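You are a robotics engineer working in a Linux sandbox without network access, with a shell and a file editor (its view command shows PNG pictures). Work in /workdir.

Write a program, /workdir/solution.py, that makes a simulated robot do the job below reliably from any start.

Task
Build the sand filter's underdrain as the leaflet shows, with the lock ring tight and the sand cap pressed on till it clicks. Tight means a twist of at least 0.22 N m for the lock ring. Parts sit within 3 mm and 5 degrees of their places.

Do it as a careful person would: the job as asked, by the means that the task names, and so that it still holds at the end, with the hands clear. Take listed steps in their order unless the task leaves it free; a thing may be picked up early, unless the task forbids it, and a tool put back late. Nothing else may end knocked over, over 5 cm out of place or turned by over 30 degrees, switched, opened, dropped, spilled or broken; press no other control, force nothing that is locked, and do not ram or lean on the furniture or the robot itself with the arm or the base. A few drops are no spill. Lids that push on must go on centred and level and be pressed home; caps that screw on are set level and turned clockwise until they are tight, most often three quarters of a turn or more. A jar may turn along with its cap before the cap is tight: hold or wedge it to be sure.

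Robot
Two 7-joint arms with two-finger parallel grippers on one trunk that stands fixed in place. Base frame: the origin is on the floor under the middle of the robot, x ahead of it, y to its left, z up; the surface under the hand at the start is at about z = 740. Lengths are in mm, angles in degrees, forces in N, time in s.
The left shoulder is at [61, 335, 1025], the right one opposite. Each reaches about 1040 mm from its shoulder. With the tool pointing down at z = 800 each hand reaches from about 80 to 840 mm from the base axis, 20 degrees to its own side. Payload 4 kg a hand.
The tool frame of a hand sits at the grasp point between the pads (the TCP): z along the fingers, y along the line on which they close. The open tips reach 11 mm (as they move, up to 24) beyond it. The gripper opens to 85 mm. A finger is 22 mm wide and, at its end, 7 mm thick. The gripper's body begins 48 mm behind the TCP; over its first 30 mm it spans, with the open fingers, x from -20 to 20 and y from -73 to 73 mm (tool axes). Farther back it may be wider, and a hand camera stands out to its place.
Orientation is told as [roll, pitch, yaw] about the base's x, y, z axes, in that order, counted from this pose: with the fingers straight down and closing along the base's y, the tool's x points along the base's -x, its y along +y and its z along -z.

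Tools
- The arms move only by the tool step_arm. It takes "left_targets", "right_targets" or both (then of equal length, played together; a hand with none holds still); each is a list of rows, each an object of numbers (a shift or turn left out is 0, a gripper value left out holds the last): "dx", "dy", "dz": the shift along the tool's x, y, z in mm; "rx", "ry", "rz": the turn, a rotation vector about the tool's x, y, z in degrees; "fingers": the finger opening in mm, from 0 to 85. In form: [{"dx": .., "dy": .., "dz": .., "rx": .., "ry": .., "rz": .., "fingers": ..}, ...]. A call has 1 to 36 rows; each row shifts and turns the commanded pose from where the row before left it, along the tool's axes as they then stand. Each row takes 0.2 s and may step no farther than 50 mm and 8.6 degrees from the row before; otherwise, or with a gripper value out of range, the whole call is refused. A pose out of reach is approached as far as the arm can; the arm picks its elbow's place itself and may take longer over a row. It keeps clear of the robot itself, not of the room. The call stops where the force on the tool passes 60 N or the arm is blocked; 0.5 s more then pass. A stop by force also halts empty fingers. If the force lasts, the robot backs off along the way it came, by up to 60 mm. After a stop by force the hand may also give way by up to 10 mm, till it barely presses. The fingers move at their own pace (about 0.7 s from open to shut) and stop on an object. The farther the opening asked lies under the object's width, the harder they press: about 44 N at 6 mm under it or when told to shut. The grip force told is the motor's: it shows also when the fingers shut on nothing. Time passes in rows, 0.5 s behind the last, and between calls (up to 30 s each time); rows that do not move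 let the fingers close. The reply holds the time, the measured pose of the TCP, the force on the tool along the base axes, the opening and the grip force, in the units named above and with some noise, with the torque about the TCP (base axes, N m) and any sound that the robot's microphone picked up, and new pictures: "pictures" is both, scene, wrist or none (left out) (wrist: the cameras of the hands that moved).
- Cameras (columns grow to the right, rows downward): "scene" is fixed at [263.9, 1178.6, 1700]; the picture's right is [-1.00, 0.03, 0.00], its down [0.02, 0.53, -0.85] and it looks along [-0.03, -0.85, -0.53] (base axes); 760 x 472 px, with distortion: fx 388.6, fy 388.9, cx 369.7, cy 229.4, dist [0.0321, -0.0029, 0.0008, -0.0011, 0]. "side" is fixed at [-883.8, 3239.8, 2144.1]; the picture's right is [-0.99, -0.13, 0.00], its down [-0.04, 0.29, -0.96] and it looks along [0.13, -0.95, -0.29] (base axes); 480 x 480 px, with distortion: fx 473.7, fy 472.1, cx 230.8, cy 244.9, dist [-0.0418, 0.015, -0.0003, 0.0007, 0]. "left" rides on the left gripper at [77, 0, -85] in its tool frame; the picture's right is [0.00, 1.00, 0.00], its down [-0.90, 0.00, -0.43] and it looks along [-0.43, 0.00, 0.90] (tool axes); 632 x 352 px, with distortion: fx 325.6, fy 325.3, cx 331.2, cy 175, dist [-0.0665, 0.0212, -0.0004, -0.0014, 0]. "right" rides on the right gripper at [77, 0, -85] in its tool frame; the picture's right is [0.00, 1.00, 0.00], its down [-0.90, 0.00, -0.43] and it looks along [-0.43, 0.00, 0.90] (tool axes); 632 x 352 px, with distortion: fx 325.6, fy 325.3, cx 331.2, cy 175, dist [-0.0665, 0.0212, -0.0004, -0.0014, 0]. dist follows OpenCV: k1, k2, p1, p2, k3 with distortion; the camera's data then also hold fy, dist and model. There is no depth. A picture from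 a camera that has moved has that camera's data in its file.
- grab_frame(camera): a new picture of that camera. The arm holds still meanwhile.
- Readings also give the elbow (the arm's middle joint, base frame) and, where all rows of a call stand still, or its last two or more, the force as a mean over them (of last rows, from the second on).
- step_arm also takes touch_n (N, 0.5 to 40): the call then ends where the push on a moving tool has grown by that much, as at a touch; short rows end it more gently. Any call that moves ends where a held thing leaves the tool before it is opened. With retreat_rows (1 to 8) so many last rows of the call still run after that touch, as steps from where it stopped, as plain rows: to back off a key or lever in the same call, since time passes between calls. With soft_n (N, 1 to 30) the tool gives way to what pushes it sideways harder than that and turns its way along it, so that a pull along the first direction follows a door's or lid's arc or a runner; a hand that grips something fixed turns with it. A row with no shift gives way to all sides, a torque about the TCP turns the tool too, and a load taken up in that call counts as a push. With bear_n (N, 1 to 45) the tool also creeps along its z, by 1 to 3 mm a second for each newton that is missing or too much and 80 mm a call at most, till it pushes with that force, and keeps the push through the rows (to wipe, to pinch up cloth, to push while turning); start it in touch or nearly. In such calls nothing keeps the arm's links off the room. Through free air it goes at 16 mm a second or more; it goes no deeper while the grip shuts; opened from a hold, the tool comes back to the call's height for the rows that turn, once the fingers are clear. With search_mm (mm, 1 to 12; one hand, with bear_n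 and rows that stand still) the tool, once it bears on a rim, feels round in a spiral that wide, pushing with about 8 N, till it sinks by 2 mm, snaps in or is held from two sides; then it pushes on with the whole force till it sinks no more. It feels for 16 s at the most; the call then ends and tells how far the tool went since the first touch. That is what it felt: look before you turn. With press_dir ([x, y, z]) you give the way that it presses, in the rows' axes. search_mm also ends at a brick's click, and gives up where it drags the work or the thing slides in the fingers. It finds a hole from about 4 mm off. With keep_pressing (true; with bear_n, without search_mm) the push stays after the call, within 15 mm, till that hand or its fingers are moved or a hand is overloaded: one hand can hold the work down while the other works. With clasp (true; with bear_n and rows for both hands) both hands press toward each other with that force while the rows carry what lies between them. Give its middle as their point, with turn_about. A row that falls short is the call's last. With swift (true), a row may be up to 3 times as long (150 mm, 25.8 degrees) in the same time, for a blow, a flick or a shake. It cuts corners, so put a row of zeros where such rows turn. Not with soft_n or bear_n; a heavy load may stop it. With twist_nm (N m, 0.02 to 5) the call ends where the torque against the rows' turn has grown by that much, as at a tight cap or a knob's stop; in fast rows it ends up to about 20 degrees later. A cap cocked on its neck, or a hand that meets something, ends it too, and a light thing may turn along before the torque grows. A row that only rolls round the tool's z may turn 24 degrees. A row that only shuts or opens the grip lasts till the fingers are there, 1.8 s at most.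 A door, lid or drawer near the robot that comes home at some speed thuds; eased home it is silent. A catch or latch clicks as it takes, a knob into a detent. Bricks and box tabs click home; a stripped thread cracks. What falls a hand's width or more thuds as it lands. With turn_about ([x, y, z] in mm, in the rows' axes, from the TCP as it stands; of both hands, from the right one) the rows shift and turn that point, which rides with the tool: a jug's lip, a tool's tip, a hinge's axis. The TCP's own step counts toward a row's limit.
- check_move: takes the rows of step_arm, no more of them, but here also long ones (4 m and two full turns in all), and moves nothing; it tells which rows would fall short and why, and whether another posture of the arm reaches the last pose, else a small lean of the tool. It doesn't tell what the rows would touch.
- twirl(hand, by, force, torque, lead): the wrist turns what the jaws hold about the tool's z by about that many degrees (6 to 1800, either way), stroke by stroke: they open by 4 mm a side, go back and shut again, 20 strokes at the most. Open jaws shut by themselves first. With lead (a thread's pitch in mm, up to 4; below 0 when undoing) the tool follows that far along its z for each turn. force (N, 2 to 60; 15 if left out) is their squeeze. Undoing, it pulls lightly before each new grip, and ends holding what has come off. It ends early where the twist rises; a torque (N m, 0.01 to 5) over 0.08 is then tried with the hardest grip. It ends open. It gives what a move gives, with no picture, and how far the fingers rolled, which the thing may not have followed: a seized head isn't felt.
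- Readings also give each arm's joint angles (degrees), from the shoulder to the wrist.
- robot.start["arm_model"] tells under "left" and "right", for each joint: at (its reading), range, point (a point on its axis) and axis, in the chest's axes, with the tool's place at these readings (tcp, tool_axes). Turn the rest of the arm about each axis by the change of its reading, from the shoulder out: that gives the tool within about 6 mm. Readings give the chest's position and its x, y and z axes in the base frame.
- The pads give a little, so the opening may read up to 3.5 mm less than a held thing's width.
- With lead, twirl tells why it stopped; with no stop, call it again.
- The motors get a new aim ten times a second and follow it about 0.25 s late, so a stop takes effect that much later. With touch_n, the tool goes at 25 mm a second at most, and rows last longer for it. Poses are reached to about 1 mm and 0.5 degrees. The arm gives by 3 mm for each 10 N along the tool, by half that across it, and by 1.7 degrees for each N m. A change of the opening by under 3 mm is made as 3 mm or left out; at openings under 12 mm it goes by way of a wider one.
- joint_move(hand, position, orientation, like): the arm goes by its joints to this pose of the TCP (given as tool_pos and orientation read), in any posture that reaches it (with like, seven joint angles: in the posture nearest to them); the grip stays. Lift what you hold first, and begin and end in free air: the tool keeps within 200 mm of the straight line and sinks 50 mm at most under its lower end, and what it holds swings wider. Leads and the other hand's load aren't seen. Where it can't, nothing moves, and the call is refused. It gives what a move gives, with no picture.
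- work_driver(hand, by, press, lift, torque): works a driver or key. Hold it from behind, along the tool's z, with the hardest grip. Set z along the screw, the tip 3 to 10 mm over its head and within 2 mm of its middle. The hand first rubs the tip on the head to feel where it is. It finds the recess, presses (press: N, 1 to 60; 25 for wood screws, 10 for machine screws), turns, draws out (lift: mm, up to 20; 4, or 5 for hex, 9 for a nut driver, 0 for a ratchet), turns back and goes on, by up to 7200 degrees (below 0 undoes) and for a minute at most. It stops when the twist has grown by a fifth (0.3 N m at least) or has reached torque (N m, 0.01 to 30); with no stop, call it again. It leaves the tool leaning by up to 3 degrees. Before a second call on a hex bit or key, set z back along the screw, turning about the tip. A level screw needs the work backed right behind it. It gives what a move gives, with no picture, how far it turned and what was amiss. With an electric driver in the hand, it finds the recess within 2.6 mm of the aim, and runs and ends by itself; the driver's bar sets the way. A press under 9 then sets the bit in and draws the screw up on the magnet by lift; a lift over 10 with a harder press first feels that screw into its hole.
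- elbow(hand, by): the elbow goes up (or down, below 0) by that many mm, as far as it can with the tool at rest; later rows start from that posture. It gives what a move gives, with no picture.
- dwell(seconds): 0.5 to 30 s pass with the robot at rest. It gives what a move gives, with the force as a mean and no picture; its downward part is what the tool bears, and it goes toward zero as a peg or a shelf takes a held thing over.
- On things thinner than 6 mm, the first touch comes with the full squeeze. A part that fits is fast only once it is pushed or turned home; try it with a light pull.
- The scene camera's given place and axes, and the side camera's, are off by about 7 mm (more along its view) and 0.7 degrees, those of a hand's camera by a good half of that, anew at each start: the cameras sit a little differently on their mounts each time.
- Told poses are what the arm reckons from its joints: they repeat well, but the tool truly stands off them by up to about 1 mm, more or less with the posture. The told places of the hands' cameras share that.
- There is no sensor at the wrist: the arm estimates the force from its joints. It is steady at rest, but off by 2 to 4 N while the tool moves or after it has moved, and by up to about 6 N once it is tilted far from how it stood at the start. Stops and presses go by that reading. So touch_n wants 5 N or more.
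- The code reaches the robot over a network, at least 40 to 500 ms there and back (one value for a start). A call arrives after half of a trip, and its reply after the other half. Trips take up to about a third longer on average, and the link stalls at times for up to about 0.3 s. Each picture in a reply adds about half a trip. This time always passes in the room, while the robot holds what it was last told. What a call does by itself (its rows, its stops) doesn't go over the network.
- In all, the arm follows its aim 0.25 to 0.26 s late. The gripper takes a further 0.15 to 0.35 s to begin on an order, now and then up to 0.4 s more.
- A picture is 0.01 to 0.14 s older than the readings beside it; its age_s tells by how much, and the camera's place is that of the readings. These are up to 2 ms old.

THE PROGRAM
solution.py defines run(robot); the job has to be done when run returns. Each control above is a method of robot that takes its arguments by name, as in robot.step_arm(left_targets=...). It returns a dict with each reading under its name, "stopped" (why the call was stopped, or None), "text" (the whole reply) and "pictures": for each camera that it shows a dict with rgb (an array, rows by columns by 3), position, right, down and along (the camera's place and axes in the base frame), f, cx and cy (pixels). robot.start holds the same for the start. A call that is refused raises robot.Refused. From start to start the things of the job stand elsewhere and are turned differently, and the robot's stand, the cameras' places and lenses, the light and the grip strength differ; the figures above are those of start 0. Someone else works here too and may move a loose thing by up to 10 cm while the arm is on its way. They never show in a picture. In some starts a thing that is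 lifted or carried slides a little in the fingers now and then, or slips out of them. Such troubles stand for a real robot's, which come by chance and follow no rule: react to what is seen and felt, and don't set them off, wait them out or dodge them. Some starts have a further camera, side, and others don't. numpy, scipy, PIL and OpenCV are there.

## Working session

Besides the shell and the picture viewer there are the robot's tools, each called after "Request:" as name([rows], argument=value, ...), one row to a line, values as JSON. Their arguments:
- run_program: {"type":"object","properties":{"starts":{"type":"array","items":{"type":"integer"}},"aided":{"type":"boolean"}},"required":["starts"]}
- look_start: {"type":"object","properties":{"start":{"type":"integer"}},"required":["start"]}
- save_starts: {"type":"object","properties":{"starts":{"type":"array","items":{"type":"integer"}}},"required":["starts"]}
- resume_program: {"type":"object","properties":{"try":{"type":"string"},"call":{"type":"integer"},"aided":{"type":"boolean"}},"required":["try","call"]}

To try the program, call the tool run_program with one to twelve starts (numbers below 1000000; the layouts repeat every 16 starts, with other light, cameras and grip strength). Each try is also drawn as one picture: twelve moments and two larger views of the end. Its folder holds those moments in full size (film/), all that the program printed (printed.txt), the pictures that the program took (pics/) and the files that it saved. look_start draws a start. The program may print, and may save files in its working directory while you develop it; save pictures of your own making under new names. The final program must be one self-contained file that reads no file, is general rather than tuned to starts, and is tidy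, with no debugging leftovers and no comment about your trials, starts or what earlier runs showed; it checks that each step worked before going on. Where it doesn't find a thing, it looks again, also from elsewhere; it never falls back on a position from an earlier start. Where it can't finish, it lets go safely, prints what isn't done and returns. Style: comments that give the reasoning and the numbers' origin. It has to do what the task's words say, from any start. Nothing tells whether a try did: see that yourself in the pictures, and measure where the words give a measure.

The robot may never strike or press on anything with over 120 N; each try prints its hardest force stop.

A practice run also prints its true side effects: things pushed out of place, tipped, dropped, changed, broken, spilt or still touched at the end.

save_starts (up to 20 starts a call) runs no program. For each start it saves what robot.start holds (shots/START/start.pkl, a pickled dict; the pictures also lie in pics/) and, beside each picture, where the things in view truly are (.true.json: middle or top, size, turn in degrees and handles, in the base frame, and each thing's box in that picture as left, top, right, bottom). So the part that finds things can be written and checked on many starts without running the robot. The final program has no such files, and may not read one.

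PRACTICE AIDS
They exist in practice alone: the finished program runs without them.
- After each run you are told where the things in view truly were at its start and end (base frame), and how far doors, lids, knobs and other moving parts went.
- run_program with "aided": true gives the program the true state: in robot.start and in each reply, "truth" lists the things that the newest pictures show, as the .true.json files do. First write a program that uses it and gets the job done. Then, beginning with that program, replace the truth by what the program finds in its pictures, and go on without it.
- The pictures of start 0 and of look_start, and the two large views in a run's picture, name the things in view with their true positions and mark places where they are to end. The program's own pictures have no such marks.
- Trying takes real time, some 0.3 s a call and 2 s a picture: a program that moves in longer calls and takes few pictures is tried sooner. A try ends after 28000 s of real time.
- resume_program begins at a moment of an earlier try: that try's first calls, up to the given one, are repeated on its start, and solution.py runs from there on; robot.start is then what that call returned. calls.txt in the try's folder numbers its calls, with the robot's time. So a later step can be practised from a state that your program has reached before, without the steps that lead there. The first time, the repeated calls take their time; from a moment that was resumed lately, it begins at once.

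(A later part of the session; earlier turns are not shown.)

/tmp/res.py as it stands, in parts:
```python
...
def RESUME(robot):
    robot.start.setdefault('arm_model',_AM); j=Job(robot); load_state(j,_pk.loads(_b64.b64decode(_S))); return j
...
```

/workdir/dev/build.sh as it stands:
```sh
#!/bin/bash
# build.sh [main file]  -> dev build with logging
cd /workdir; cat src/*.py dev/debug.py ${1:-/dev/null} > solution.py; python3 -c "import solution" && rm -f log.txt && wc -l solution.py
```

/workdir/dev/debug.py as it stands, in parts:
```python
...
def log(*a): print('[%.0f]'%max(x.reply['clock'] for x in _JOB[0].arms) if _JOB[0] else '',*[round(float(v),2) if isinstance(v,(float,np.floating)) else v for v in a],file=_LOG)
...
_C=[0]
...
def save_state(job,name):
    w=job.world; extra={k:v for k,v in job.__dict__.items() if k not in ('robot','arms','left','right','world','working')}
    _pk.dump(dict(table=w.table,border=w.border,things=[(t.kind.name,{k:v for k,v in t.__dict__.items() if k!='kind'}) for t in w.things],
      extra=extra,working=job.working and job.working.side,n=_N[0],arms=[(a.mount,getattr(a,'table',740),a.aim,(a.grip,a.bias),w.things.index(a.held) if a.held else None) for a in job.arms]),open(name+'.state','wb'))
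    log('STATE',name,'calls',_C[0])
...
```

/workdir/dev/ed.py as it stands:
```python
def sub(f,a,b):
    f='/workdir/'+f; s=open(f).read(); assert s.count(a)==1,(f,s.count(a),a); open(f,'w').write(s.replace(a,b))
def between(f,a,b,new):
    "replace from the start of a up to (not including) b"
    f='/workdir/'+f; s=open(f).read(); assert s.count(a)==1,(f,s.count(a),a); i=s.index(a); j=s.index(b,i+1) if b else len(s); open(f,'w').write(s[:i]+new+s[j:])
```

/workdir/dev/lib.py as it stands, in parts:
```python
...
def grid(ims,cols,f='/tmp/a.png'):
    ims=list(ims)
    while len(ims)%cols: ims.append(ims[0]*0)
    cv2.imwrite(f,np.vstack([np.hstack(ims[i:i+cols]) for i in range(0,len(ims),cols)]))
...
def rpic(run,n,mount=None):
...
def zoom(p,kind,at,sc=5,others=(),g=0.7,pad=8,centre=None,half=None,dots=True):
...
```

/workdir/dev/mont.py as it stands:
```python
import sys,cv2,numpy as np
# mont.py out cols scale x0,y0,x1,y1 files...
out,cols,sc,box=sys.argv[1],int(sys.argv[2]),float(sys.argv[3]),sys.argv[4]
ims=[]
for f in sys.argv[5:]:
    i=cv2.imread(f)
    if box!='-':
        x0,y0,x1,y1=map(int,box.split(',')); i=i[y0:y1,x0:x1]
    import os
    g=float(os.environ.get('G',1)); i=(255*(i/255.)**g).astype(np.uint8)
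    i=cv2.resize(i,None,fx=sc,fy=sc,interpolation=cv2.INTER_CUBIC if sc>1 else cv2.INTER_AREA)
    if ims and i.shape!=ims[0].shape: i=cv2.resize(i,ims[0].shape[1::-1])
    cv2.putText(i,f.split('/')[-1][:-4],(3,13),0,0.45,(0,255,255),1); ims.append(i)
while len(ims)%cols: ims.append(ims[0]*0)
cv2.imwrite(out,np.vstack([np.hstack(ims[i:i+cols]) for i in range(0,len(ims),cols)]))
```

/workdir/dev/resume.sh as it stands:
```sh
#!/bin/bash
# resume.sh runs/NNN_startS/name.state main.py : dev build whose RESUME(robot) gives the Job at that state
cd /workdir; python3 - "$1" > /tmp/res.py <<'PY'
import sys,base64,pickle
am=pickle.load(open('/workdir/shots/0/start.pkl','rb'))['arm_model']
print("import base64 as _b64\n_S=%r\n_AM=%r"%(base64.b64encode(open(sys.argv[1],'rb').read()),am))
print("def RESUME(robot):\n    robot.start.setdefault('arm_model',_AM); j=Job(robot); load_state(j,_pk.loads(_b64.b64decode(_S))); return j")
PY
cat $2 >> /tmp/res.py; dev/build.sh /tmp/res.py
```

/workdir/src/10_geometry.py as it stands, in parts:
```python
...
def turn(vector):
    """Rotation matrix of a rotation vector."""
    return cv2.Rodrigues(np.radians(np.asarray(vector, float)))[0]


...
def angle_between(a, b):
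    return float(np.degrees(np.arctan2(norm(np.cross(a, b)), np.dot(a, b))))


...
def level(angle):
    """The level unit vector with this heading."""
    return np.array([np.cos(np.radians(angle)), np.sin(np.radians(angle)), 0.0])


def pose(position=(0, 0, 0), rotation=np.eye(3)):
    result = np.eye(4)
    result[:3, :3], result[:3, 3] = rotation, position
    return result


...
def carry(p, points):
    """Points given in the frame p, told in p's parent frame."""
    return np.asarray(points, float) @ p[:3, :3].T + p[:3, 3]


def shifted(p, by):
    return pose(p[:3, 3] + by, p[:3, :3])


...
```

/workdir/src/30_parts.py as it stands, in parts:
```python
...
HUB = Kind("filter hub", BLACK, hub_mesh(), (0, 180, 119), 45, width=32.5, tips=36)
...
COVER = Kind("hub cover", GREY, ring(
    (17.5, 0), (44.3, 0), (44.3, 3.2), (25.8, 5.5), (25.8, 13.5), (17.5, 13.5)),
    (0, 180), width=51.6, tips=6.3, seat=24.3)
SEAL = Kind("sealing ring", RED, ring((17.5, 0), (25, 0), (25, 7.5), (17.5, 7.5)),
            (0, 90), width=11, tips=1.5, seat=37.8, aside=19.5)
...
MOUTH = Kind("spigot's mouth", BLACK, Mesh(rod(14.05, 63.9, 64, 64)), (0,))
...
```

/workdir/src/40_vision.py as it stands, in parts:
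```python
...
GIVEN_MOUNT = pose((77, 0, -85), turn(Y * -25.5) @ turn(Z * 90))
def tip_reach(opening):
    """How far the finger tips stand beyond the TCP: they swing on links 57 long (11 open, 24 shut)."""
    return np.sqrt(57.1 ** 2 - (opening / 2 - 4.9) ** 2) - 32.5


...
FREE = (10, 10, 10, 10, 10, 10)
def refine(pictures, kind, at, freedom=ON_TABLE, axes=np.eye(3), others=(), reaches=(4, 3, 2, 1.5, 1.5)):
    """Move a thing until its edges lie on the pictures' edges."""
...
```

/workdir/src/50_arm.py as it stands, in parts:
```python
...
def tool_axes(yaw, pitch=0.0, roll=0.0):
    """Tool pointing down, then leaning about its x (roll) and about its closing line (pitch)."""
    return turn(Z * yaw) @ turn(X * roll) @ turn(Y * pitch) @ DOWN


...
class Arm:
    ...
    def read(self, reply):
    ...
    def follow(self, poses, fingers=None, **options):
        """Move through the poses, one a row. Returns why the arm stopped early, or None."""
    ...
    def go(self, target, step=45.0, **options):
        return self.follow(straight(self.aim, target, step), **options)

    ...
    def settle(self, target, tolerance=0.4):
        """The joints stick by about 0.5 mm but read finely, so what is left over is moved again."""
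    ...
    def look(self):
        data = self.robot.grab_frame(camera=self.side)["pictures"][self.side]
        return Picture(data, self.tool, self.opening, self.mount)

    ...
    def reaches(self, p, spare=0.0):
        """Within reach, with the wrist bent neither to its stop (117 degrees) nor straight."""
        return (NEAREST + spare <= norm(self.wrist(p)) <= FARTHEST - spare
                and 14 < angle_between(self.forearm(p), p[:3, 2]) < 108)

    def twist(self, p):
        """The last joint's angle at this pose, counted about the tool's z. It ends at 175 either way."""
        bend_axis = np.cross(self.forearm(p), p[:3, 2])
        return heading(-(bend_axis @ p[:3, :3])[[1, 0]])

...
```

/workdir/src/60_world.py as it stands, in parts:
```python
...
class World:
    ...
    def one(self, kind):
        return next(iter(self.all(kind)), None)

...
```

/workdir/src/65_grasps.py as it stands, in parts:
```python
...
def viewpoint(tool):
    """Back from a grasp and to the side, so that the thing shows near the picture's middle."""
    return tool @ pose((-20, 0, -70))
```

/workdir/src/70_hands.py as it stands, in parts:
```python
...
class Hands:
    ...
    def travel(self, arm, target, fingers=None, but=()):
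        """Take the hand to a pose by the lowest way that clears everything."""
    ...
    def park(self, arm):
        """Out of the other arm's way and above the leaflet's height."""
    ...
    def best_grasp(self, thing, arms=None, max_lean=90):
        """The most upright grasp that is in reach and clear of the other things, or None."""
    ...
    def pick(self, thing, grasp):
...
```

View /tmp/a.png

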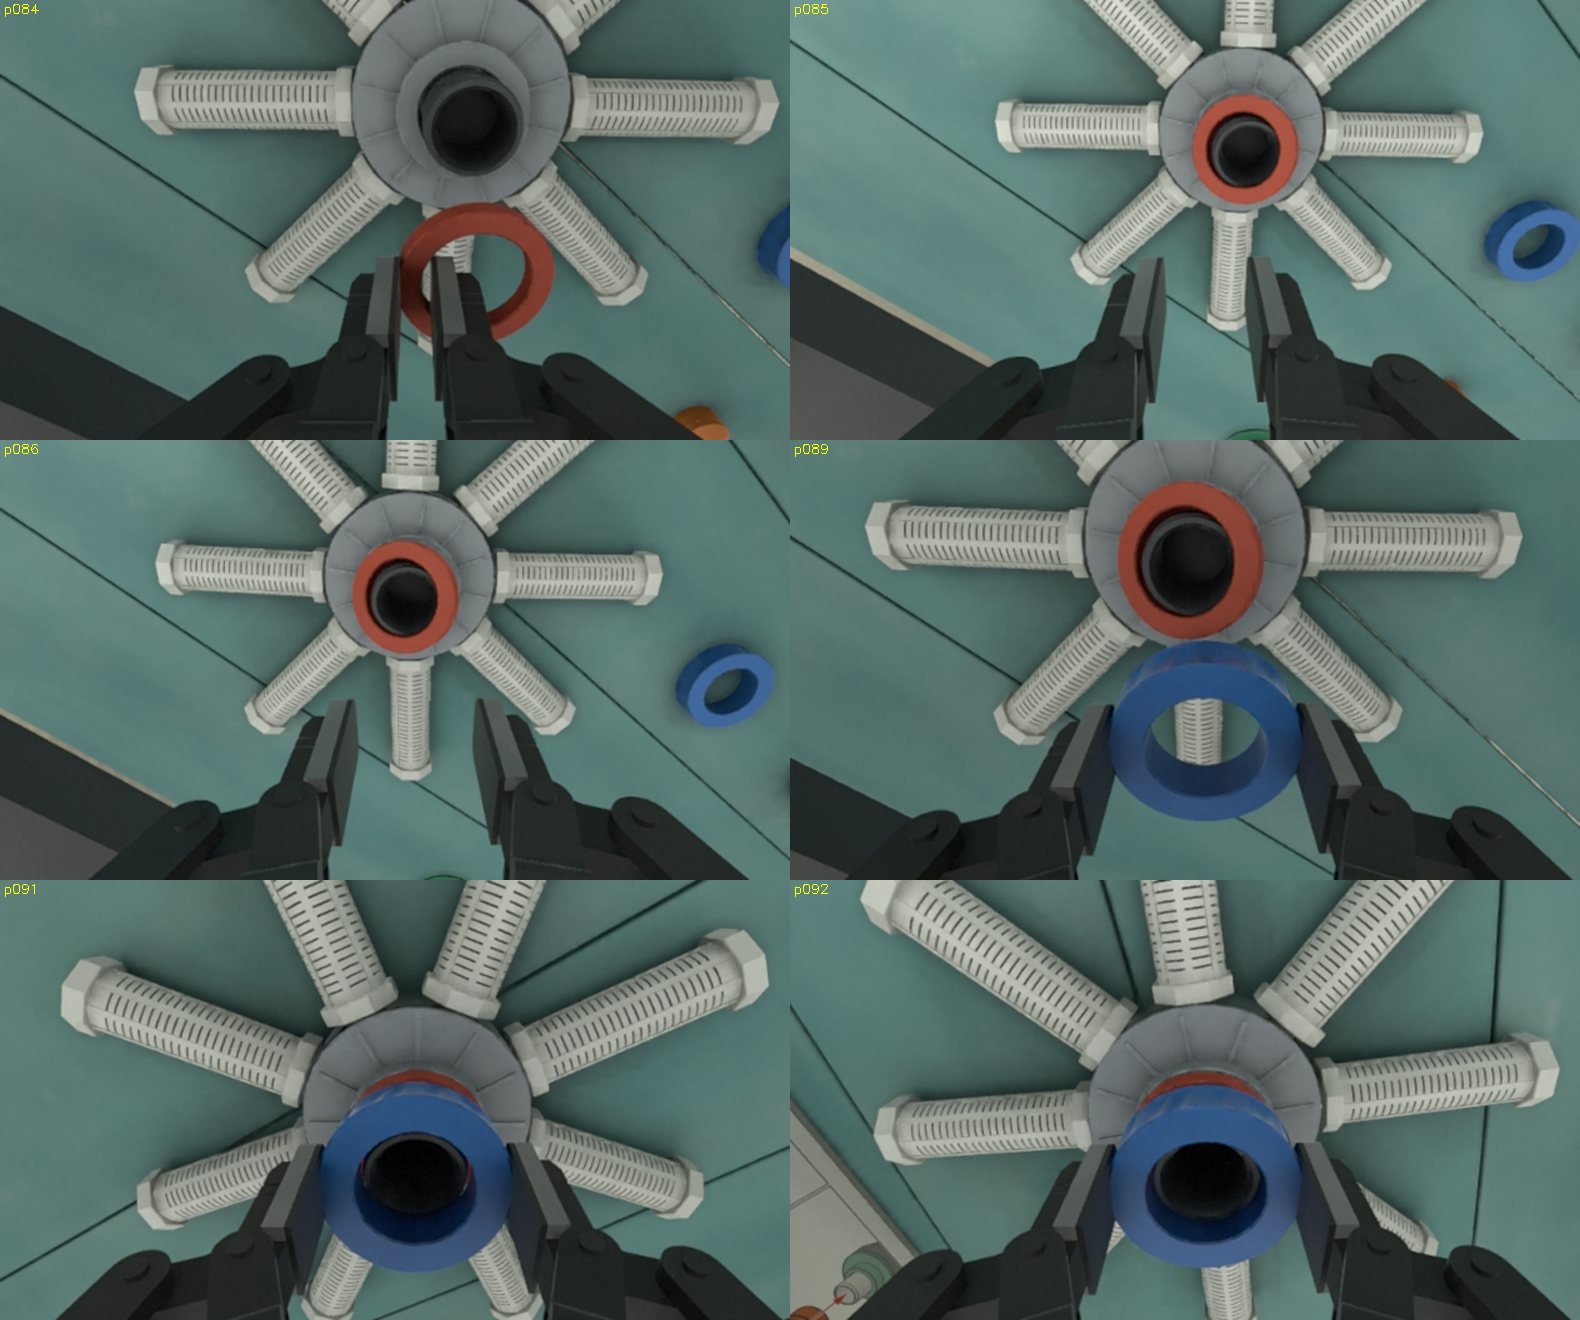

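```bash
cd /workdir && export OMP_NUM_THREADS=1 && cat >> dev/debug.py <<'EOF'
_TRUTH=[None]
class _Count:
    def __init__(s,r): s.r=r
    def __getattr__(s,k):
        v=getattr(s.r,k)
        if k in('start','Refused'): return v
        def f(*a,**b):
            _C[0]+=1; r=v(*a,**b)
            if r.get('truth'): _TRUTH[0]=r['truth']
            return r
        return f
def truth(*names):
    t=_TRUTH[0]
    if isinstance(t,dict): t=t.get('things',t)
    for x in t or ():
        if any(n in x['name'] for n in names): log('      TRUE',{k:v for k,v in x.items() if k not in('box','boxes')})
def txt(r): return ' | '.join(l for l in r['text'].split('\n') if not l.startswith(('chest','clock','left','right')))
EOF
cat > dev/m_b.py <<'EOF'
def run(robot):
    import traceback
    j=RESUME(robot)
    try:
        arm=j.right; w=j.world; hub=w.one(HUB)
        arm.look(); truth('seal','hub')
        axes=arm.aim[:3,:3]
        for opening in (39,):
            arm.go(pose(hub.pose[:3,3]+Z*(76+tip_reach(opening)),axes),fingers=opening)
            arm.settle(pose(hub.pose[:3,3]+Z*(72+tip_reach(opening)),axes))
            for k in range(16):
                r=arm.follow([shifted(arm.aim,-Z*2)]*3)
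                log(k,r,'tip',arm.tool[2,3]-tip_reach(arm.opening)-w.table,arm.tool[:2,3]-hub.pose[:2,3],arm.force,arm.opening)
                if k%2: arm.look(); truth('seal')
                if arm.force[2]>30: break
            arm.go(viewpoint(arm.aim)); arm.look(); truth('seal','hub')
    except Exception: print(traceback.format_exc()[-900:]); log(traceback.format_exc())
EOF
dev/resume.sh runs/014_start3/seal.state dev/m_b.py
```

```text
1628 solution.py
```

Request:
resume_program(try="014_start3", call=274, aided=true)

```text
start 3: the program ran to its end; ended at 547 s after 32 calls; force stops 0; side effects: none; picture: runs/015_start3/film.png
truly, at the start (base frame, mm): filter hub middle [606.0, 113.0, 772.0], turned -104.0 degrees; slotted lateral middle [336.0, 166.0, 754.0], turned -167.0 degrees; slotted lateral middle [756.0, 300.0, 754.0], turned 149.0 degrees; slotted lateral middle [397.0, 282.0, 754.0], turned -63.0 degrees; slotted lateral middle [356.0, 8.0, 754.0], turned -96.0 degrees; slotted lateral middle [301.0, 296.0, 754.0], turned -49.0 degrees; slotted lateral middle [606.0, 426.0, 754.0], turned -6.0 degrees; slotted lateral middle [450.0, 81.0, 754.0], turned 129.0 degrees; slotted lateral middle [529.0, 315.0, 754.0], turned -46.0 degrees; hub cover middle [487.0, -104.0, 747.0], turned -168.0 degrees; standpipe middle [487.0, -455.0, 827.0], turned 102.0 degrees; diffuser basket middle [601.0, -262.0, 756.0], turned 101.0 degrees; diffuser shield middle [306.0, -123.0, 746.0], turned 94.0 degrees; lock ring middle [594.0, -118.0, 748.0], turned -97.0 degrees; sand cap middle [463.0, -200.0, 751.0], turned -58.0 degrees; leaflet middle [808.0, 0.0, 873.0], turned -85.0 degrees
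truly, at the end (base frame, mm): filter hub middle [515.0, 88.0, 772.0], turned -97.0 degrees; slotted lateral middle [431.0, 100.0, 754.0], turned 172.0 degrees; slotted lateral middle [465.0, 156.0, 754.0], turned 126.0 degrees; slotted lateral middle [508.0, 4.0, 754.0], turned -92.0 degrees; slotted lateral middle [569.0, 24.0, 754.0], turned -48.0 degrees; slotted lateral middle [599.0, 78.0, 754.0], turned -6.0 degrees; slotted lateral middle [582.0, 139.0, 754.0], turned 37.0 degrees; slotted lateral middle [528.0, 172.0, 754.0], turned 81.0 degrees; slotted lateral middle [450.0, 35.0, 754.0], turned -140.0 degrees; hub cover middle [514.0, 88.0, 771.0], turned -154.0 degrees; sealing ring middle [514.0, 89.0, 799.0], turned 81.0 degrees; standpipe middle [487.0, -455.0, 827.0], turned 102.0 degrees; diffuser basket middle [601.0, -262.0, 756.0], turned 101.0 degrees; diffuser shield middle [306.0, -123.0, 746.0], turned 94.0 degrees; lock ring middle [594.0, -118.0, 748.0], turned -97.0 degrees; leaflet middle [808.0, 0.0, 873.0], turned -85.0 degrees
```

```bash
cd /workdir && export OMP_NUM_THREADS=1 && cat runs/015_start3/log.txt | cut -c1-250; G=0.7 python3 dev/mont.py /tmp/a.png 3 1.6 170,40,500,300 runs/015_start3/p0*.png
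```

```text
[512]   pic 87 right [505.1  75.9 893.9]
[512]       TRUE {'name': 'filter hub', 'centre': [517.0, 92.0, 772.0], 'size': [90.0, 90.0, 64.0], 'yaw': -98.0, 'tilt': 0, 'foot_top_z': [740.0, 804.0]}
[512]       TRUE {'name': 'hub cover', 'centre': [516.0, 93.0, 771.0], 'size': [89.0, 89.0, 14.0], 'yaw': -154.0, 'tilt': 0, 'foot_top_z': [764.0, 778.0]}
[512]       TRUE {'name': 'sealing ring', 'centre': [516.0, 94.0, 799.0], 'size': [50.0, 50.0, 8.0], 'yaw': 82.0, 'tilt': 22, 'foot_top_z': [782.0, 816.0]}
[516]      settle [-0.6   0.41  0.4 ]
[516]      settle [-0.4   0.41 -0.  ]
[518]      settle [ 0.   -0.59 -0.1 ]
[518]      settle [-0.4   0.81 -0.1 ]
[520] 0 None tip 70.04 [ 0.1  -0.51] [ 0.5 -0.4  2. ] 40.3
[521] 1 None tip 68.44 [ 0.4  -0.61] [0.  0.5 2.3] 40.3
[521]   pic 88 right [521.   88.1 831.4]
[521]       TRUE {'name': 'sealing ring', 'centre': [516.0, 94.0, 799.0], 'size': [50.0, 50.0, 8.0], 'yaw': 82.0, 'tilt': 22, 'foot_top_z': [782.0, 816.0]}
[523] 2 None tip 66.34 [ 0.3  -0.41] [ 0.2 -0.7  3.1] 40.3
[524] 3 None tip 64.24 [ 0.4  -0.71] [0.6 0.7 1.2] 40.3
[524]   pic 89 right [521.   88.  827.2]
[524]       TRUE {'name': 'sealing ring', 'centre': [516.0, 94.0, 799.0], 'size': [50.0, 50.0, 8.0], 'yaw': 82.0, 'tilt': 22, 'foot_top_z': [782.0, 816.0]}
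[526] 4 None tip 62.64 [ 0.3  -0.51] [1.  1.  0.9] 40.3
[528] 5 None tip 60.74 [-0.7  -0.31] [0.4 1.1 0.4] 40.3
[528]   pic 90 right [519.9  88.4 823.7]
[528]       TRUE {'name': 'sealing ring', 'centre': [516.0, 94.0, 799.0], 'size': [50.0, 50.0, 8.0], 'yaw': 82.0, 'tilt': 22, 'foot_top_z': [782.0, 816.0]}
[530] 6 None tip 58.94 [-0.6  -0.21] [0.2 1.1 3.2] 40.3
[531] 7 None tip 56.64 [ 0.4  -0.21] [-1.7 -0.7  1.1] 40.3
[531]   pic 91 right [521.   88.5 819.6]
[531]       TRUE {'name': 'sealing ring', 'centre': [517.0, 93.0, 799.0], 'size': [50.0, 50.0, 8.0], 'yaw': 82.0, 'tilt': 22, 'foot_top_z': [782.0, 816.0]}
[533] 8 None tip 55.74 [ 0.5  -0.01] [-0.8 -1.1  4.3] 40.3
[534] 9 None tip 55.61 [0.1  0.39] [ 0.1 -0.4  5.7] 40.8
[534]   pic 92 right [520.7  89.1 818.5]
[534]       TRUE {'name': 'sealing ring', 'centre': [517.0, 93.0, 799.0], 'size': [50.0, 50.0, 8.0], 'yaw': 82.0, 'tilt': 22, 'foot_top_z': [782.0, 816.0]}
[537] 10 None tip 55.59 [-0.1   0.69] [-0.5 -0.4  9.8] 38.4
[538]    follow right {} [520.4  89.5 817.4] F [0.9 0.  6. ] open 40.8 stopped in row 2 (right hand): the held thing left the tool; the commanded pose is now the measured one
[538] 11 stopped in row 2 (right hand): the held thing left the tool; the commanded pose is now the measured one tip 54.51 [-0.2   0.79] [0.9 0.  6. ] 40.8
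[538]   pic 93 right [520.4  89.5 817.4]
[538]       TRUE {'name': 'sealing ring', 'centre': [518.0, 92.0, 799.0], 'size': [50.0, 50.0, 8.0], 'yaw': 82.0, 'tilt': 22, 'foot_top_z': [782.0, 816.0]}
[540] 12 None tip 54.44 [-0.2   0.89] [ 0.  -1.   8.8] 40.3
[541] 13 None tip 54.34 [-0.    0.89] [-0.6 -2.  11.5] 40.3
[541]   pic 94 right [520.6  89.6 817.3]
[541]       TRUE {'name': 'sealing ring', 'centre': [518.0, 93.0, 799.0], 'size': [50.0, 50.0, 8.0], 'yaw': 82.0, 'tilt': 22, 'foot_top_z': [782.0, 816.0]}
[543] 14 None tip 54.14 [0.2  1.09] [-1.3 -2.6 14.4] 40.3
[544] 15 None tip 54.21 [0.3  1.39] [-1.8 -2.2 16.8] 40.8
[544]   pic 95 right [520.9  90.1 817.1]
[544]       TRUE {'name': 'sealing ring', 'centre': [519.0, 93.0, 799.0], 'size': [50.0, 50.0, 8.0], 'yaw': 82.0, 'tilt': 22, 'foot_top_z': [782.0, 816.0]}
[546]    follow right {} [505.3  75.3 877.4] F [ 0.5 -0.1  0.3] open 39.1 stopped in row 2 (right hand): the held thing left the tool; the commanded pose is now the measured one
[546]   pic 96 right [505.3  75.3 877.4]
[546]       TRUE {'name': 'filter hub', 'centre': [515.0, 88.0, 772.0], 'size': [90.0, 90.0, 64.0], 'yaw': -97.0, 'tilt': 0, 'foot_top_z': [740.0, 804.0]}
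[546]       TRUE {'name': 'hub cover', 'centre': [514.0, 88.0, 771.0], 'size': [89.0, 89.0, 14.0], 'yaw': -154.0, 'tilt': 0, 'foot_top_z': [764.0, 778.0]}
[546]       TRUE {'name': 'sealing ring', 'centre': [514.0, 89.0, 799.0], 'size': [50.0, 50.0, 8.0], 'yaw': 81.0, 'tilt': 22, 'foot_top_z': [782.0, 816.0]}
```

View /tmp/a.png

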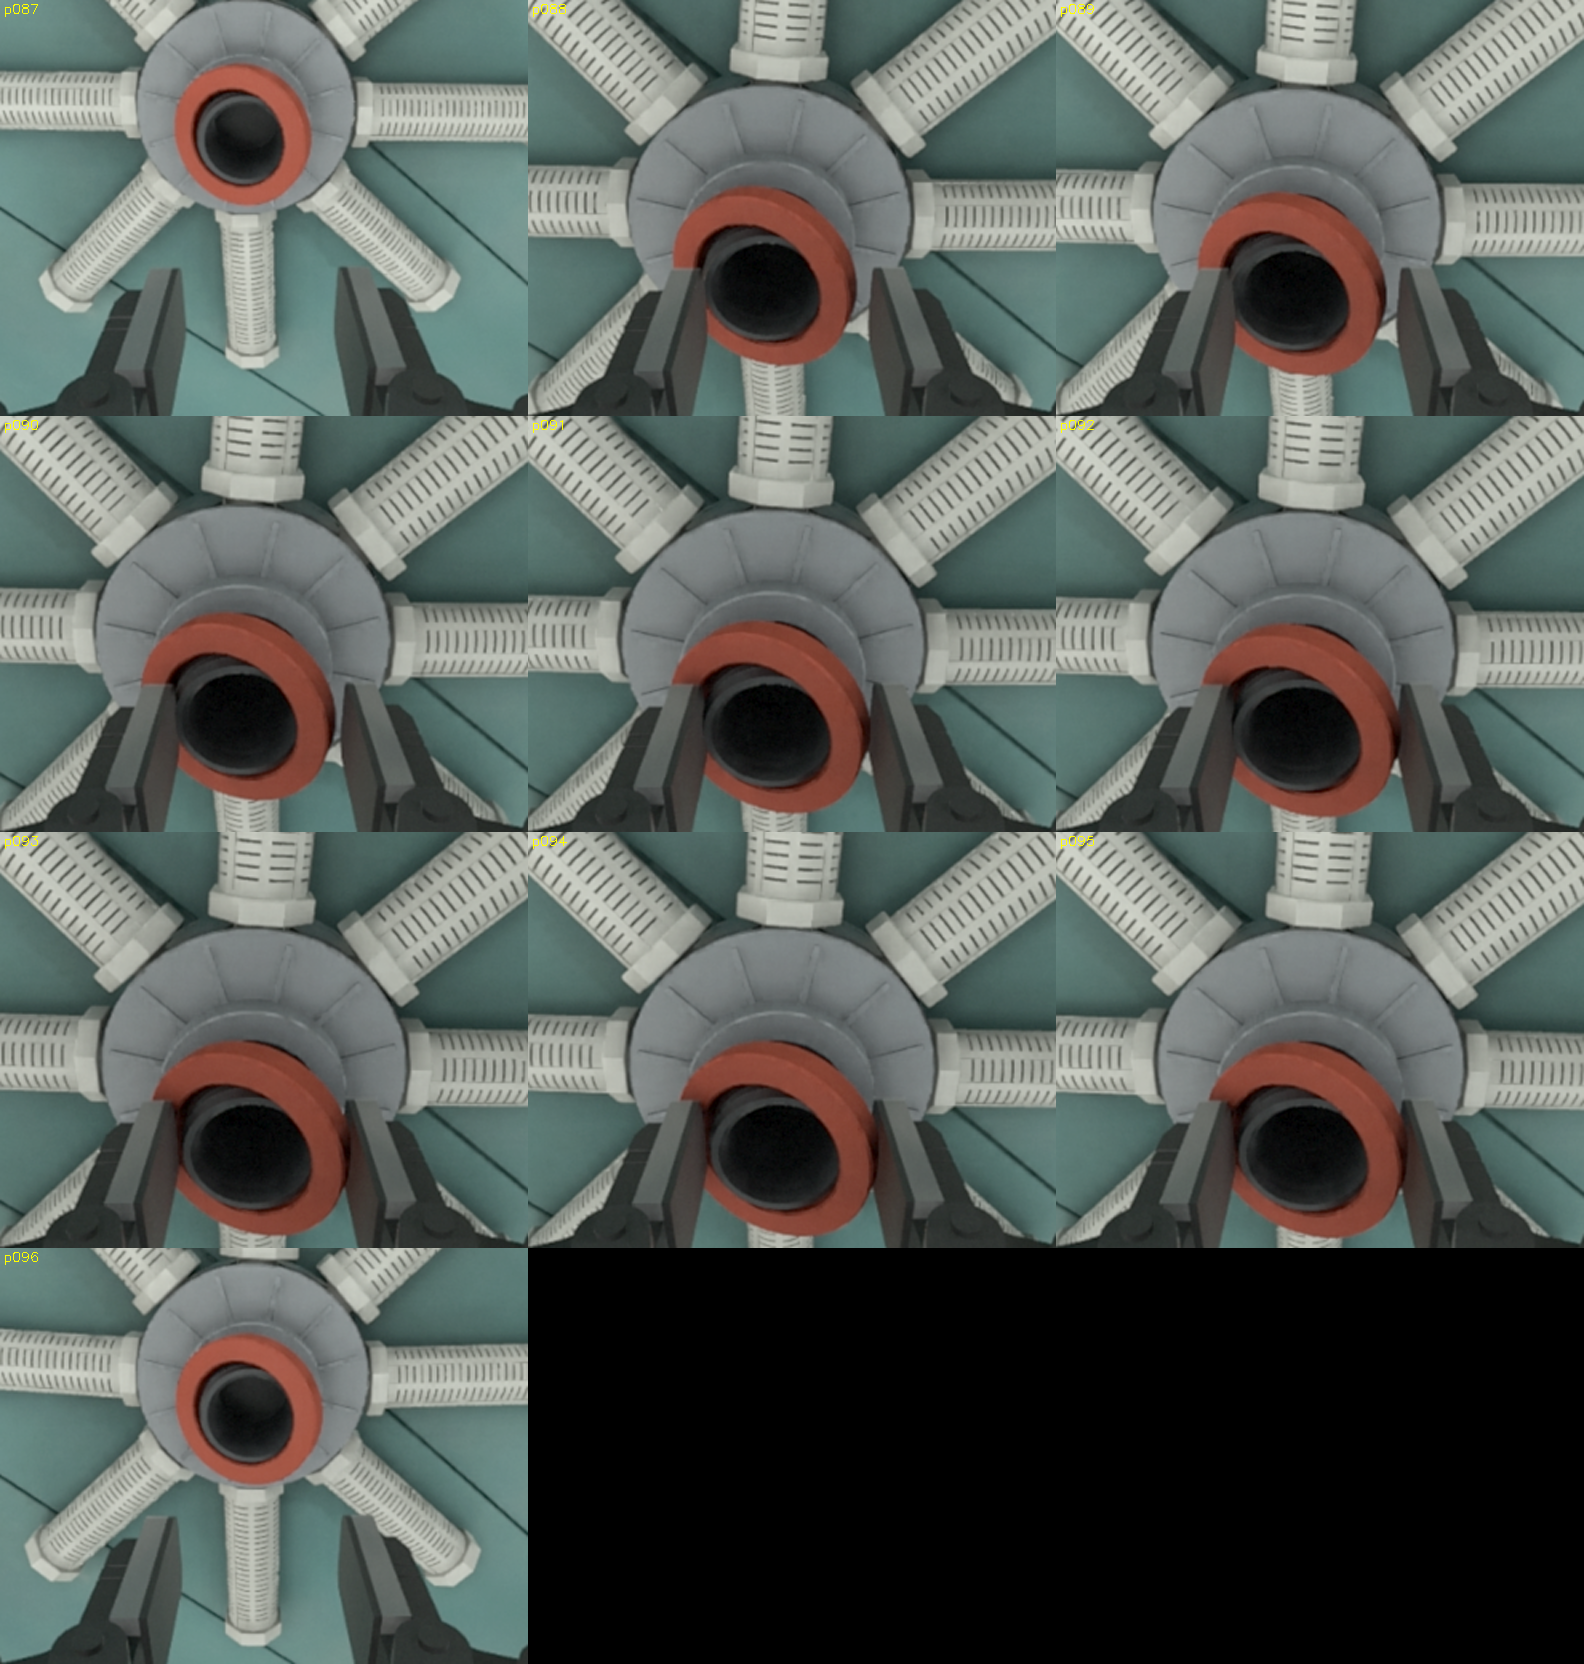

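```bash
cd /workdir && export OMP_NUM_THREADS=1 && cat > /tmp/t.py <<'EOF'
exec(open('/workdir/dev/lib.py').read())
ims=[]
for run,n in (('014_start3',84),('014_start3',85),('014_start3',86),('015_start3',87)):
    p,w=rpic(run,n); hub=w.one(HUB); cov=w.one(COVER)
    best=max((refine([p],MOUTH,shifted(hub.pose,(dx,dy,0)),reaches=(4,3,2,1.5)) for dx in(-4,0,4) for dy in (-4,0,4)),key=lambda f:f.support)
    c=max((refine([p],COVER,shifted(cov.pose,(dx,dy,0))) for dx in(-4,0,4) for dy in (-4,0,4)),key=lambda f:f.support)
    print(n,'hub',hub.pose[:3,3],'mouth',best.pose[:3,3],best.support,'cover',c.pose[:3,3],c.support)
    if n>84:
        fs=[refine([p],SEAL,pose(best.pose[:3,3]+Z*z,turn(level(a)*t)),FREE,reaches=(5,4,3,2,1.5,1.5)) for z in (45,52,58) for a in range(0,360,90) for t in (0,15)]
        f=max(fs,key=lambda f:f.support); print('  seal',carry(f.pose,SEAL.middle),f.pose[:3,2],angle_between(f.pose[:3,2],Z),f.support,'tool y',p.tool[:3,1])
        ims.append(zoom(p,SEAL,f.pose,5,half=55))
    else: print(w.held.pose, p.tool); ims.append(zoom(p,SEAL,w.held.pose,4,half=69)[:550,:550])
grid(ims,2)
EOF
python3 /tmp/t.py; cat runs/013_start3/log.txt | cut -c1-200
```

```text
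84 hub [521.4   88.42 740.59] mouth [520.6   88.71 740.59] 1.0 cover [520.18  88.71 764.84] 0.7072413450031612
[[  0.76  -0.64   0.   488.07]
 [  0.64   0.76   0.    61.23]
 [ -0.    -0.     1.   825.07]
 [  0.     0.     0.     1.  ]] [[  0.77   0.64  -0.   475.5 ]
 [  0.64  -0.77  -0.    76.2 ]
 [ -0.     0.    -1.   851.7 ]
 [  0.     0.     0.     1.  ]]
85 hub [520.6   88.71 740.59] mouth [520.86  88.02 740.59] 0.803030303030303 cover [520.34  88.25 764.84] 0.6946564885496184
  seal [520.12  89.54 797.84] [-0.02  0.41  0.91] 24.40196941572475 0.9047619047619048 tool y [ 0.65 -0.76 -0.  ]
86 hub [520.6   88.71 740.59] mouth [516.52  90.18 740.59] 0.6659168474601976 cover [515.86  89.43 764.84] 0.7015268304048835
  seal [515.19  91.63 797.78] [-0.09  0.4   0.91] 24.420379964283413 0.8554216867469879 tool y [ 0.65 -0.76 -0.01]
87 hub [520.6   88.71 740.59] mouth [517.11  92.2  740.59] 0.7727272727272727 cover [516.04  92.06 764.84] 0.7161483764648438
  seal [515.33  92.93 797.04] [-0.23  0.25  0.94] 19.782698196926894 0.823170731707317 tool y [ 0.65 -0.76  0.  ]
[478] PICK sealing ring [ 378.84 -361.99  744.18] right cost 6.03 rpy [  0.  -0. 180.] twist -1.29
[484]   pic 82 right [ 358.1 -342.1  838. ]
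[488]   pic 83 right [ 379.6 -340.3  767.1]
[488]    at grasp 0.85 0.77 shift [-0.26 -0.08 -1.2 ] in tool [ 0.11 19.3  27.9 ] q [-6.8, 33.3, -6.4, 130.0, 12.2, 17.3, -10.1]
[490]      settle [ 0.2   0.25 -0.03]
[491]    closed 10.1 24.9 [ 1.3 -0.2  1.2]
[492] THREAD sealing ring [521.15  88.23 804.59]
[496]   pic 84 right [477.   75.  854.4]
[496]    grip [ 0.16 19.5  26.1 ] support 0.67 free 0.92 0.58 [-0.74 -0.31  0.71] [-0.02 -1.48  0.  ] 10.1
[496]    hub 0.56 0.34 [521.09  88.85 740.59] moved [-0.3   0.43  0.  ] -2.44
[498]      settle [-0.08 -0.09 -0.39]
[499]    lowered [ 0.19  0.04 60.92] seat 37.8 [0.1 1.1 2.3]
[502]   pic 85 right [494.1  90.  898.2]
[502] STATE seal calls 15
[502] PICK lock ring [ 592.34 -118.28  748.43] right cost 0.14 rpy [   0.   -0. -165.] twist 7.2
[505]   pic 86 right [ 573.3 -123.5  834.2]
[511]   pic 87 right [ 593.5 -117.6  764.1]
[511]    at grasp 0.81 1.0 shift [-0.43  0.02 -1.77] in tool [-0.45 -0.02 25.44] q [15.5, 53.8, -11.8, 77.4, 12.8, 50.1, -15.7]
[512]      settle [-0.16 -0.31  0.3 ]
[514]    closed 55.2 24.1 [ 0.4 -1.3  2.8]
[515] THREAD lock ring [520.83  88.67 804.59]
[518]   pic 88 right [486.1  59.8 850.9]
[518]    grip [-0.32  0.   23.54] support 0.81 free 0.96 0.8 [-0.24 -0.38  0.05] [-0.03 -1.44  0.  ] 55.2
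[518]    hub 0.49 0.31 [521.23  88.57 740.59] moved [ 0.14 -0.28  0.  ] -0.72
[518] Traceback (most recent call last):
  File "solution.py", line 1582, in run
    arm=j.thread_on(j.world.one(LOCK)); arm.look(); save_state(j,'lock')
  File "solution.py", line 1471, in thread_on
    self.find_hub([picture])
    ~~~~~~~~~~~~~^^^^^^^^^^^
  File "solution.py", line 1397, in find_hub
    raise Setback("the hub isn't where it was")
<run_path>.Setback: the hub isn't where it was
```

View /tmp/a.png

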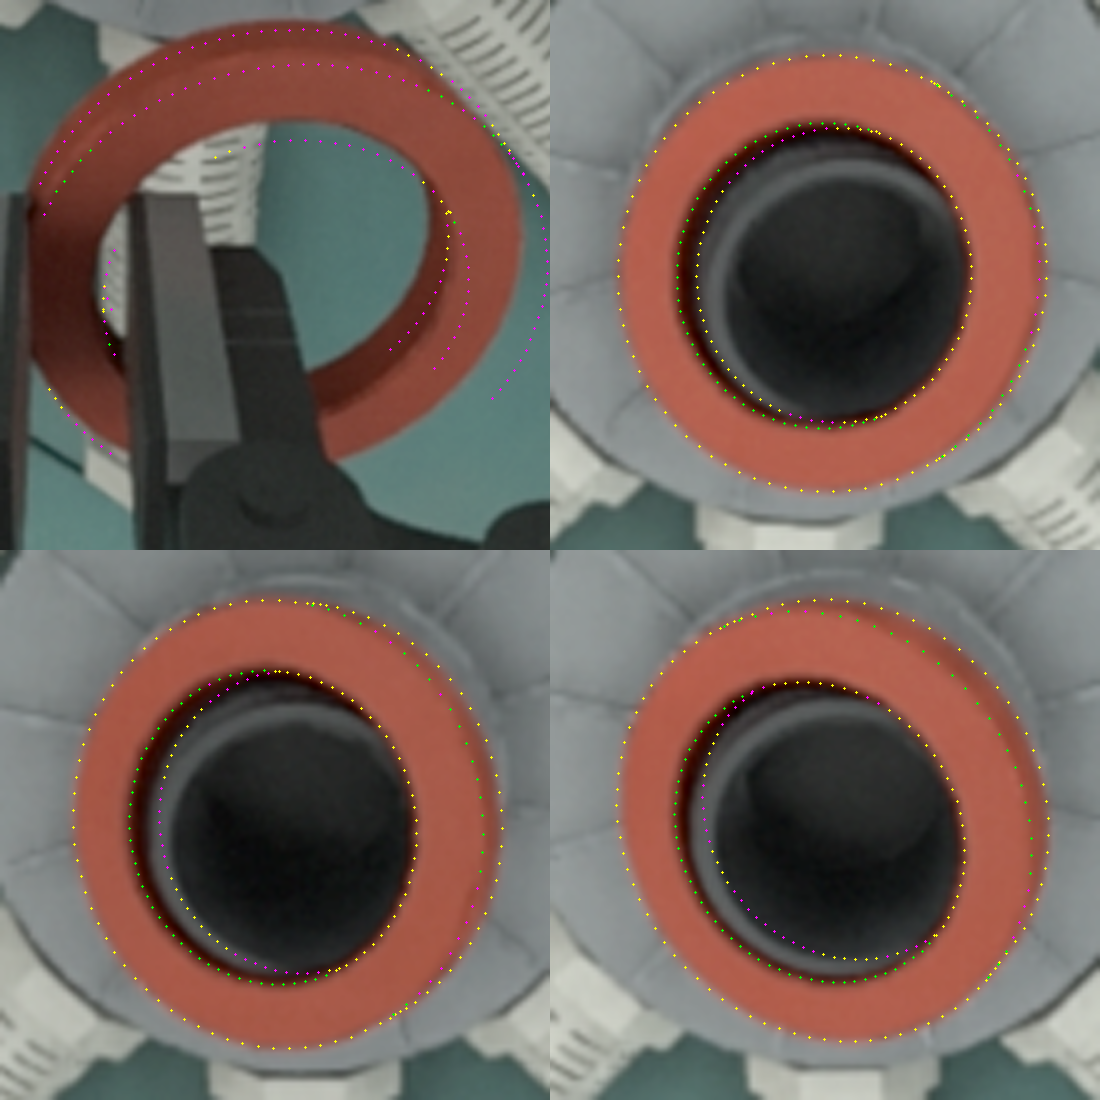

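```bash
cd /workdir && export OMP_NUM_THREADS=1 && cat > dev/m_b.py <<'EOF'
def run(robot):
    import traceback
    j=RESUME(robot)
    try:
        w=j.world; seal=w.one(SEAL)
        arm=j.pick(seal,j.best_grasp(seal,max_lean=0))
        def rep():
            arm.look(); truth('seal'); log('  model',seal.middle,'tool',arm.tool[:3,3],'y',arm.tool[:3,1],arm.opening)
        rep()
        j.travel(arm,pose((430,-120,w.table+200),tool_axes(180)))
        rep()
        L=j.left
        m=seal.middle
        for yaw,pitch,roll,d in ((90,-20,0,120),(90,-50,0,130),(60,-40,0,130)):
            ax=tool_axes(yaw,pitch,roll)
            cam=pose(rotation=ax)@L.mount
            v=pose(m-cam[:3,2]*(d+110)-cam[:3,3],ax)
            log('view',v[:3,3],L.reaches(v),L.twist(v))
            if L.reaches(v) and v[1,3]>m[1]+50:
                j.travel(L,v,fingers=85); L.look(); truth('seal')
        j.park(L)
        rep()
        save_state(j,'held')
    except Exception: print(traceback.format_exc()[-900:]); log(traceback.format_exc())
EOF
python3 - <<'EOF'
exec(open('/workdir/dev/lib.py').read())
for yaw,pitch in ((90,-20),(90,-50),(90,50),(-90,-50),(-90,50),(-90,20)):
    ax=tool_axes(yaw,pitch); cam=pose(rotation=ax)@GIVEN_MOUNT
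    print(yaw,pitch,'tool z',ax[:,2],'cam along',cam[:3,2],'tcp rel',-cam[:3,2]*230-cam[:3,3])
EOF
```

```text
90 -20 tool z [ 0.    0.34 -0.94] cam along [ 0.    0.71 -0.7 ] tcp rel [ -0.   -62.62 107.67]
90 -50 tool z [ 0.    0.77 -0.64] cam along [ 0.    0.97 -0.25] tcp rel [  -0.   -108.07   61.94]
90 50 tool z [-0.   -0.77 -0.64] cam along [-0.   -0.41 -0.91] tcp rel [ 0.   79.76 95.67]
-90 -50 tool z [ 0.   -0.77 -0.64] cam along [ 0.   -0.97 -0.25] tcp rel [ -0.   108.07  61.94]
-90 50 tool z [-0.    0.77 -0.64] cam along [-0.    0.41 -0.91] tcp rel [  0.   -79.76  95.67]
-90 20 tool z [-0.    0.34 -0.94] cam along [ 0.  -0.1 -1. ] tcp rel [  0.   -21.24 122.73]
```

```bash
cd /workdir && export OMP_NUM_THREADS=1 && python3 - <<'EOF'
import sys; sys.path.insert(0,'/workdir/dev')
from ed import *
sub('dev/m_b.py',"((90,-20,0,120),(90,-50,0,130),(60,-40,0,130))","((-90,-20,0,120),(-90,-45,0,110),(-130,-45,0,110))")
sub('dev/m_b.py',"if L.reaches(v) and v[1,3]>m[1]+50:","if L.reaches(v) and v[1,3]>m[1]+40 and abs(L.twist(v))<165:")
sub('dev/m_b.py',"pose((430,-120,w.table+200),tool_axes(180))","pose((450,-60,w.table+200),tool_axes(90))")
EOF
dev/resume.sh runs/011_start3/cover.state dev/m_b.py
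```

```text
1635 solution.py
```

Request:
resume_program(try="011_start3", call=250, aided=true)

```text
start 3: the program ran to its end; ended at 512 s after 19 calls; force stops 0; side effects: drain seal is still touched; picture: runs/016_start3/film.png
truly, at the start (base frame, mm): filter hub middle [606.0, 113.0, 772.0], turned -104.0 degrees; slotted lateral middle [336.0, 166.0, 754.0], turned -167.0 degrees; slotted lateral middle [756.0, 300.0, 754.0], turned 149.0 degrees; slotted lateral middle [397.0, 282.0, 754.0], turned -63.0 degrees; slotted lateral middle [356.0, 8.0, 754.0], turned -96.0 degrees; slotted lateral middle [301.0, 296.0, 754.0], turned -49.0 degrees; slotted lateral middle [606.0, 426.0, 754.0], turned -6.0 degrees; slotted lateral middle [450.0, 81.0, 754.0], turned 129.0 degrees; slotted lateral middle [529.0, 315.0, 754.0], turned -46.0 degrees; hub cover middle [487.0, -104.0, 747.0], turned -168.0 degrees; standpipe middle [487.0, -455.0, 827.0], turned 102.0 degrees; diffuser basket middle [601.0, -262.0, 756.0], turned 101.0 degrees; diffuser shield middle [306.0, -123.0, 746.0], turned 94.0 degrees; lock ring middle [594.0, -118.0, 748.0], turned -97.0 degrees; sand cap middle [463.0, -200.0, 751.0], turned -58.0 degrees; leaflet middle [808.0, 0.0, 873.0], turned -85.0 degrees
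truly, at the end (base frame, mm): filter hub middle [521.0, 88.0, 772.0], turned -97.0 degrees; slotted lateral middle [437.0, 99.0, 754.0], turned 173.0 degrees; slotted lateral middle [469.0, 154.0, 754.0], turned 128.0 degrees; slotted lateral middle [512.0, 5.0, 754.0], turned -96.0 degrees; slotted lateral middle [574.0, 23.0, 754.0], turned -51.0 degrees; slotted lateral middle [605.0, 77.0, 754.0], turned -8.0 degrees; slotted lateral middle [588.0, 140.0, 754.0], turned 38.0 degrees; slotted lateral middle [455.0, 37.0, 754.0], turned -142.0 degrees; hub cover middle [521.0, 89.0, 771.0], turned -154.0 degrees; sealing ring middle [432.0, -60.0, 919.0], turned -45.0 degrees; standpipe middle [487.0, -455.0, 827.0], turned 102.0 degrees; diffuser basket middle [601.0, -262.0, 756.0], turned 101.0 degrees; diffuser shield middle [306.0, -123.0, 746.0], turned 94.0 degrees; lock ring middle [594.0, -118.0, 748.0], turned -97.0 degrees; sand cap middle [463.0, -200.0, 751.0], turned -58.0 degrees; leaflet middle [808.0, 0.0, 873.0], turned -85.0 degrees
```

```bash
cd /workdir && export OMP_NUM_THREADS=1 && cat runs/016_start3/log.txt | cut -c1-250; G=0.7 python3 dev/mont.py /tmp/a.png 2 1.3 - runs/016_start3/p08[4-9].png
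```

```text
[478] PICK sealing ring [ 378.84 -361.99  744.18] right cost 6.03 rpy [  0.  -0. 180.] twist -1.29
[484]   pic 82 right [ 358.3 -341.9  837.6]
[490]      settle [0.32 0.59 0.17]
[490]   pic 83 right [ 379.5 -340.7  766.2]
[490]    at grasp 0.93 0.78 shift [-0.63  0.3   1.59] [-0.03 -1.35 -0.  ] in tool [ 0.39 18.81 25.83] q [-6.4, 33.5, -6.0, 130.1, 12.0, 17.0, -10.2]
[492]    closed 10.1 24.8 [ 1.2 -0.5  1.6]
[492]   pic 84 right [ 378.7 -340.2  791.8]
[492]       TRUE {'name': 'sealing ring', 'centre': [381.0, -359.0, 769.0], 'size': [50.0, 50.0, 8.0], 'yaw': 45.0, 'tilt': 0, 'foot_top_z': [765.0, 773.0]}
[492]   model [ 378.76 -359.78  769.49] tool [ 378.7 -340.2  791.8] y [-0. -1.  0.] 10.1
[496]   pic 85 right [450.1 -60.3 941.8]
[496]       TRUE {'name': 'sealing ring', 'centre': [431.0, -60.0, 919.0], 'size': [50.0, 50.0, 8.0], 'yaw': -45.0, 'tilt': 0, 'foot_top_z': [915.0, 923.0]}
[496]   model [430.52 -60.42 919.49] tool [450.1 -60.3 941.8] y [-1. -0.  0.] 10.1
[496] view [ 426.01   -1.5  1024.09] True -113.98
[501]   pic 86 left [ 426.4   -1.6 1024.1]
[501]       TRUE {'name': 'sealing ring', 'centre': [432.0, -60.0, 919.0], 'size': [50.0, 50.0, 8.0], 'yaw': -45.0, 'tilt': 0, 'foot_top_z': [915.0, 923.0]}
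[501] view [426.08  27.75 986.09] True -63.22
[504]   pic 87 left [426.2  27.4 986.1]
[504]       TRUE {'name': 'sealing ring', 'centre': [432.0, -60.0, 919.0], 'size': [50.0, 50.0, 8.0], 'yaw': -45.0, 'tilt': 0, 'foot_top_z': [915.0, 923.0]}
[504] view [483.79   9.98 986.09] True -57.49
[507]   pic 88 left [484.5  10.  986. ]
[507]       TRUE {'name': 'sealing ring', 'centre': [432.0, -60.0, 919.0], 'size': [50.0, 50.0, 8.0], 'yaw': -45.0, 'tilt': 0, 'foot_top_z': [915.0, 923.0]}
[511]   pic 89 right [450.1 -60.3 941.8]
[511]       TRUE {'name': 'sealing ring', 'centre': [432.0, -60.0, 919.0], 'size': [50.0, 50.0, 8.0], 'yaw': -45.0, 'tilt': 0, 'foot_top_z': [915.0, 923.0]}
[511]   model [430.52 -60.42 919.49] tool [450.1 -60.3 941.8] y [-1. -0.  0.] 10.1
[511] STATE held calls 19
```

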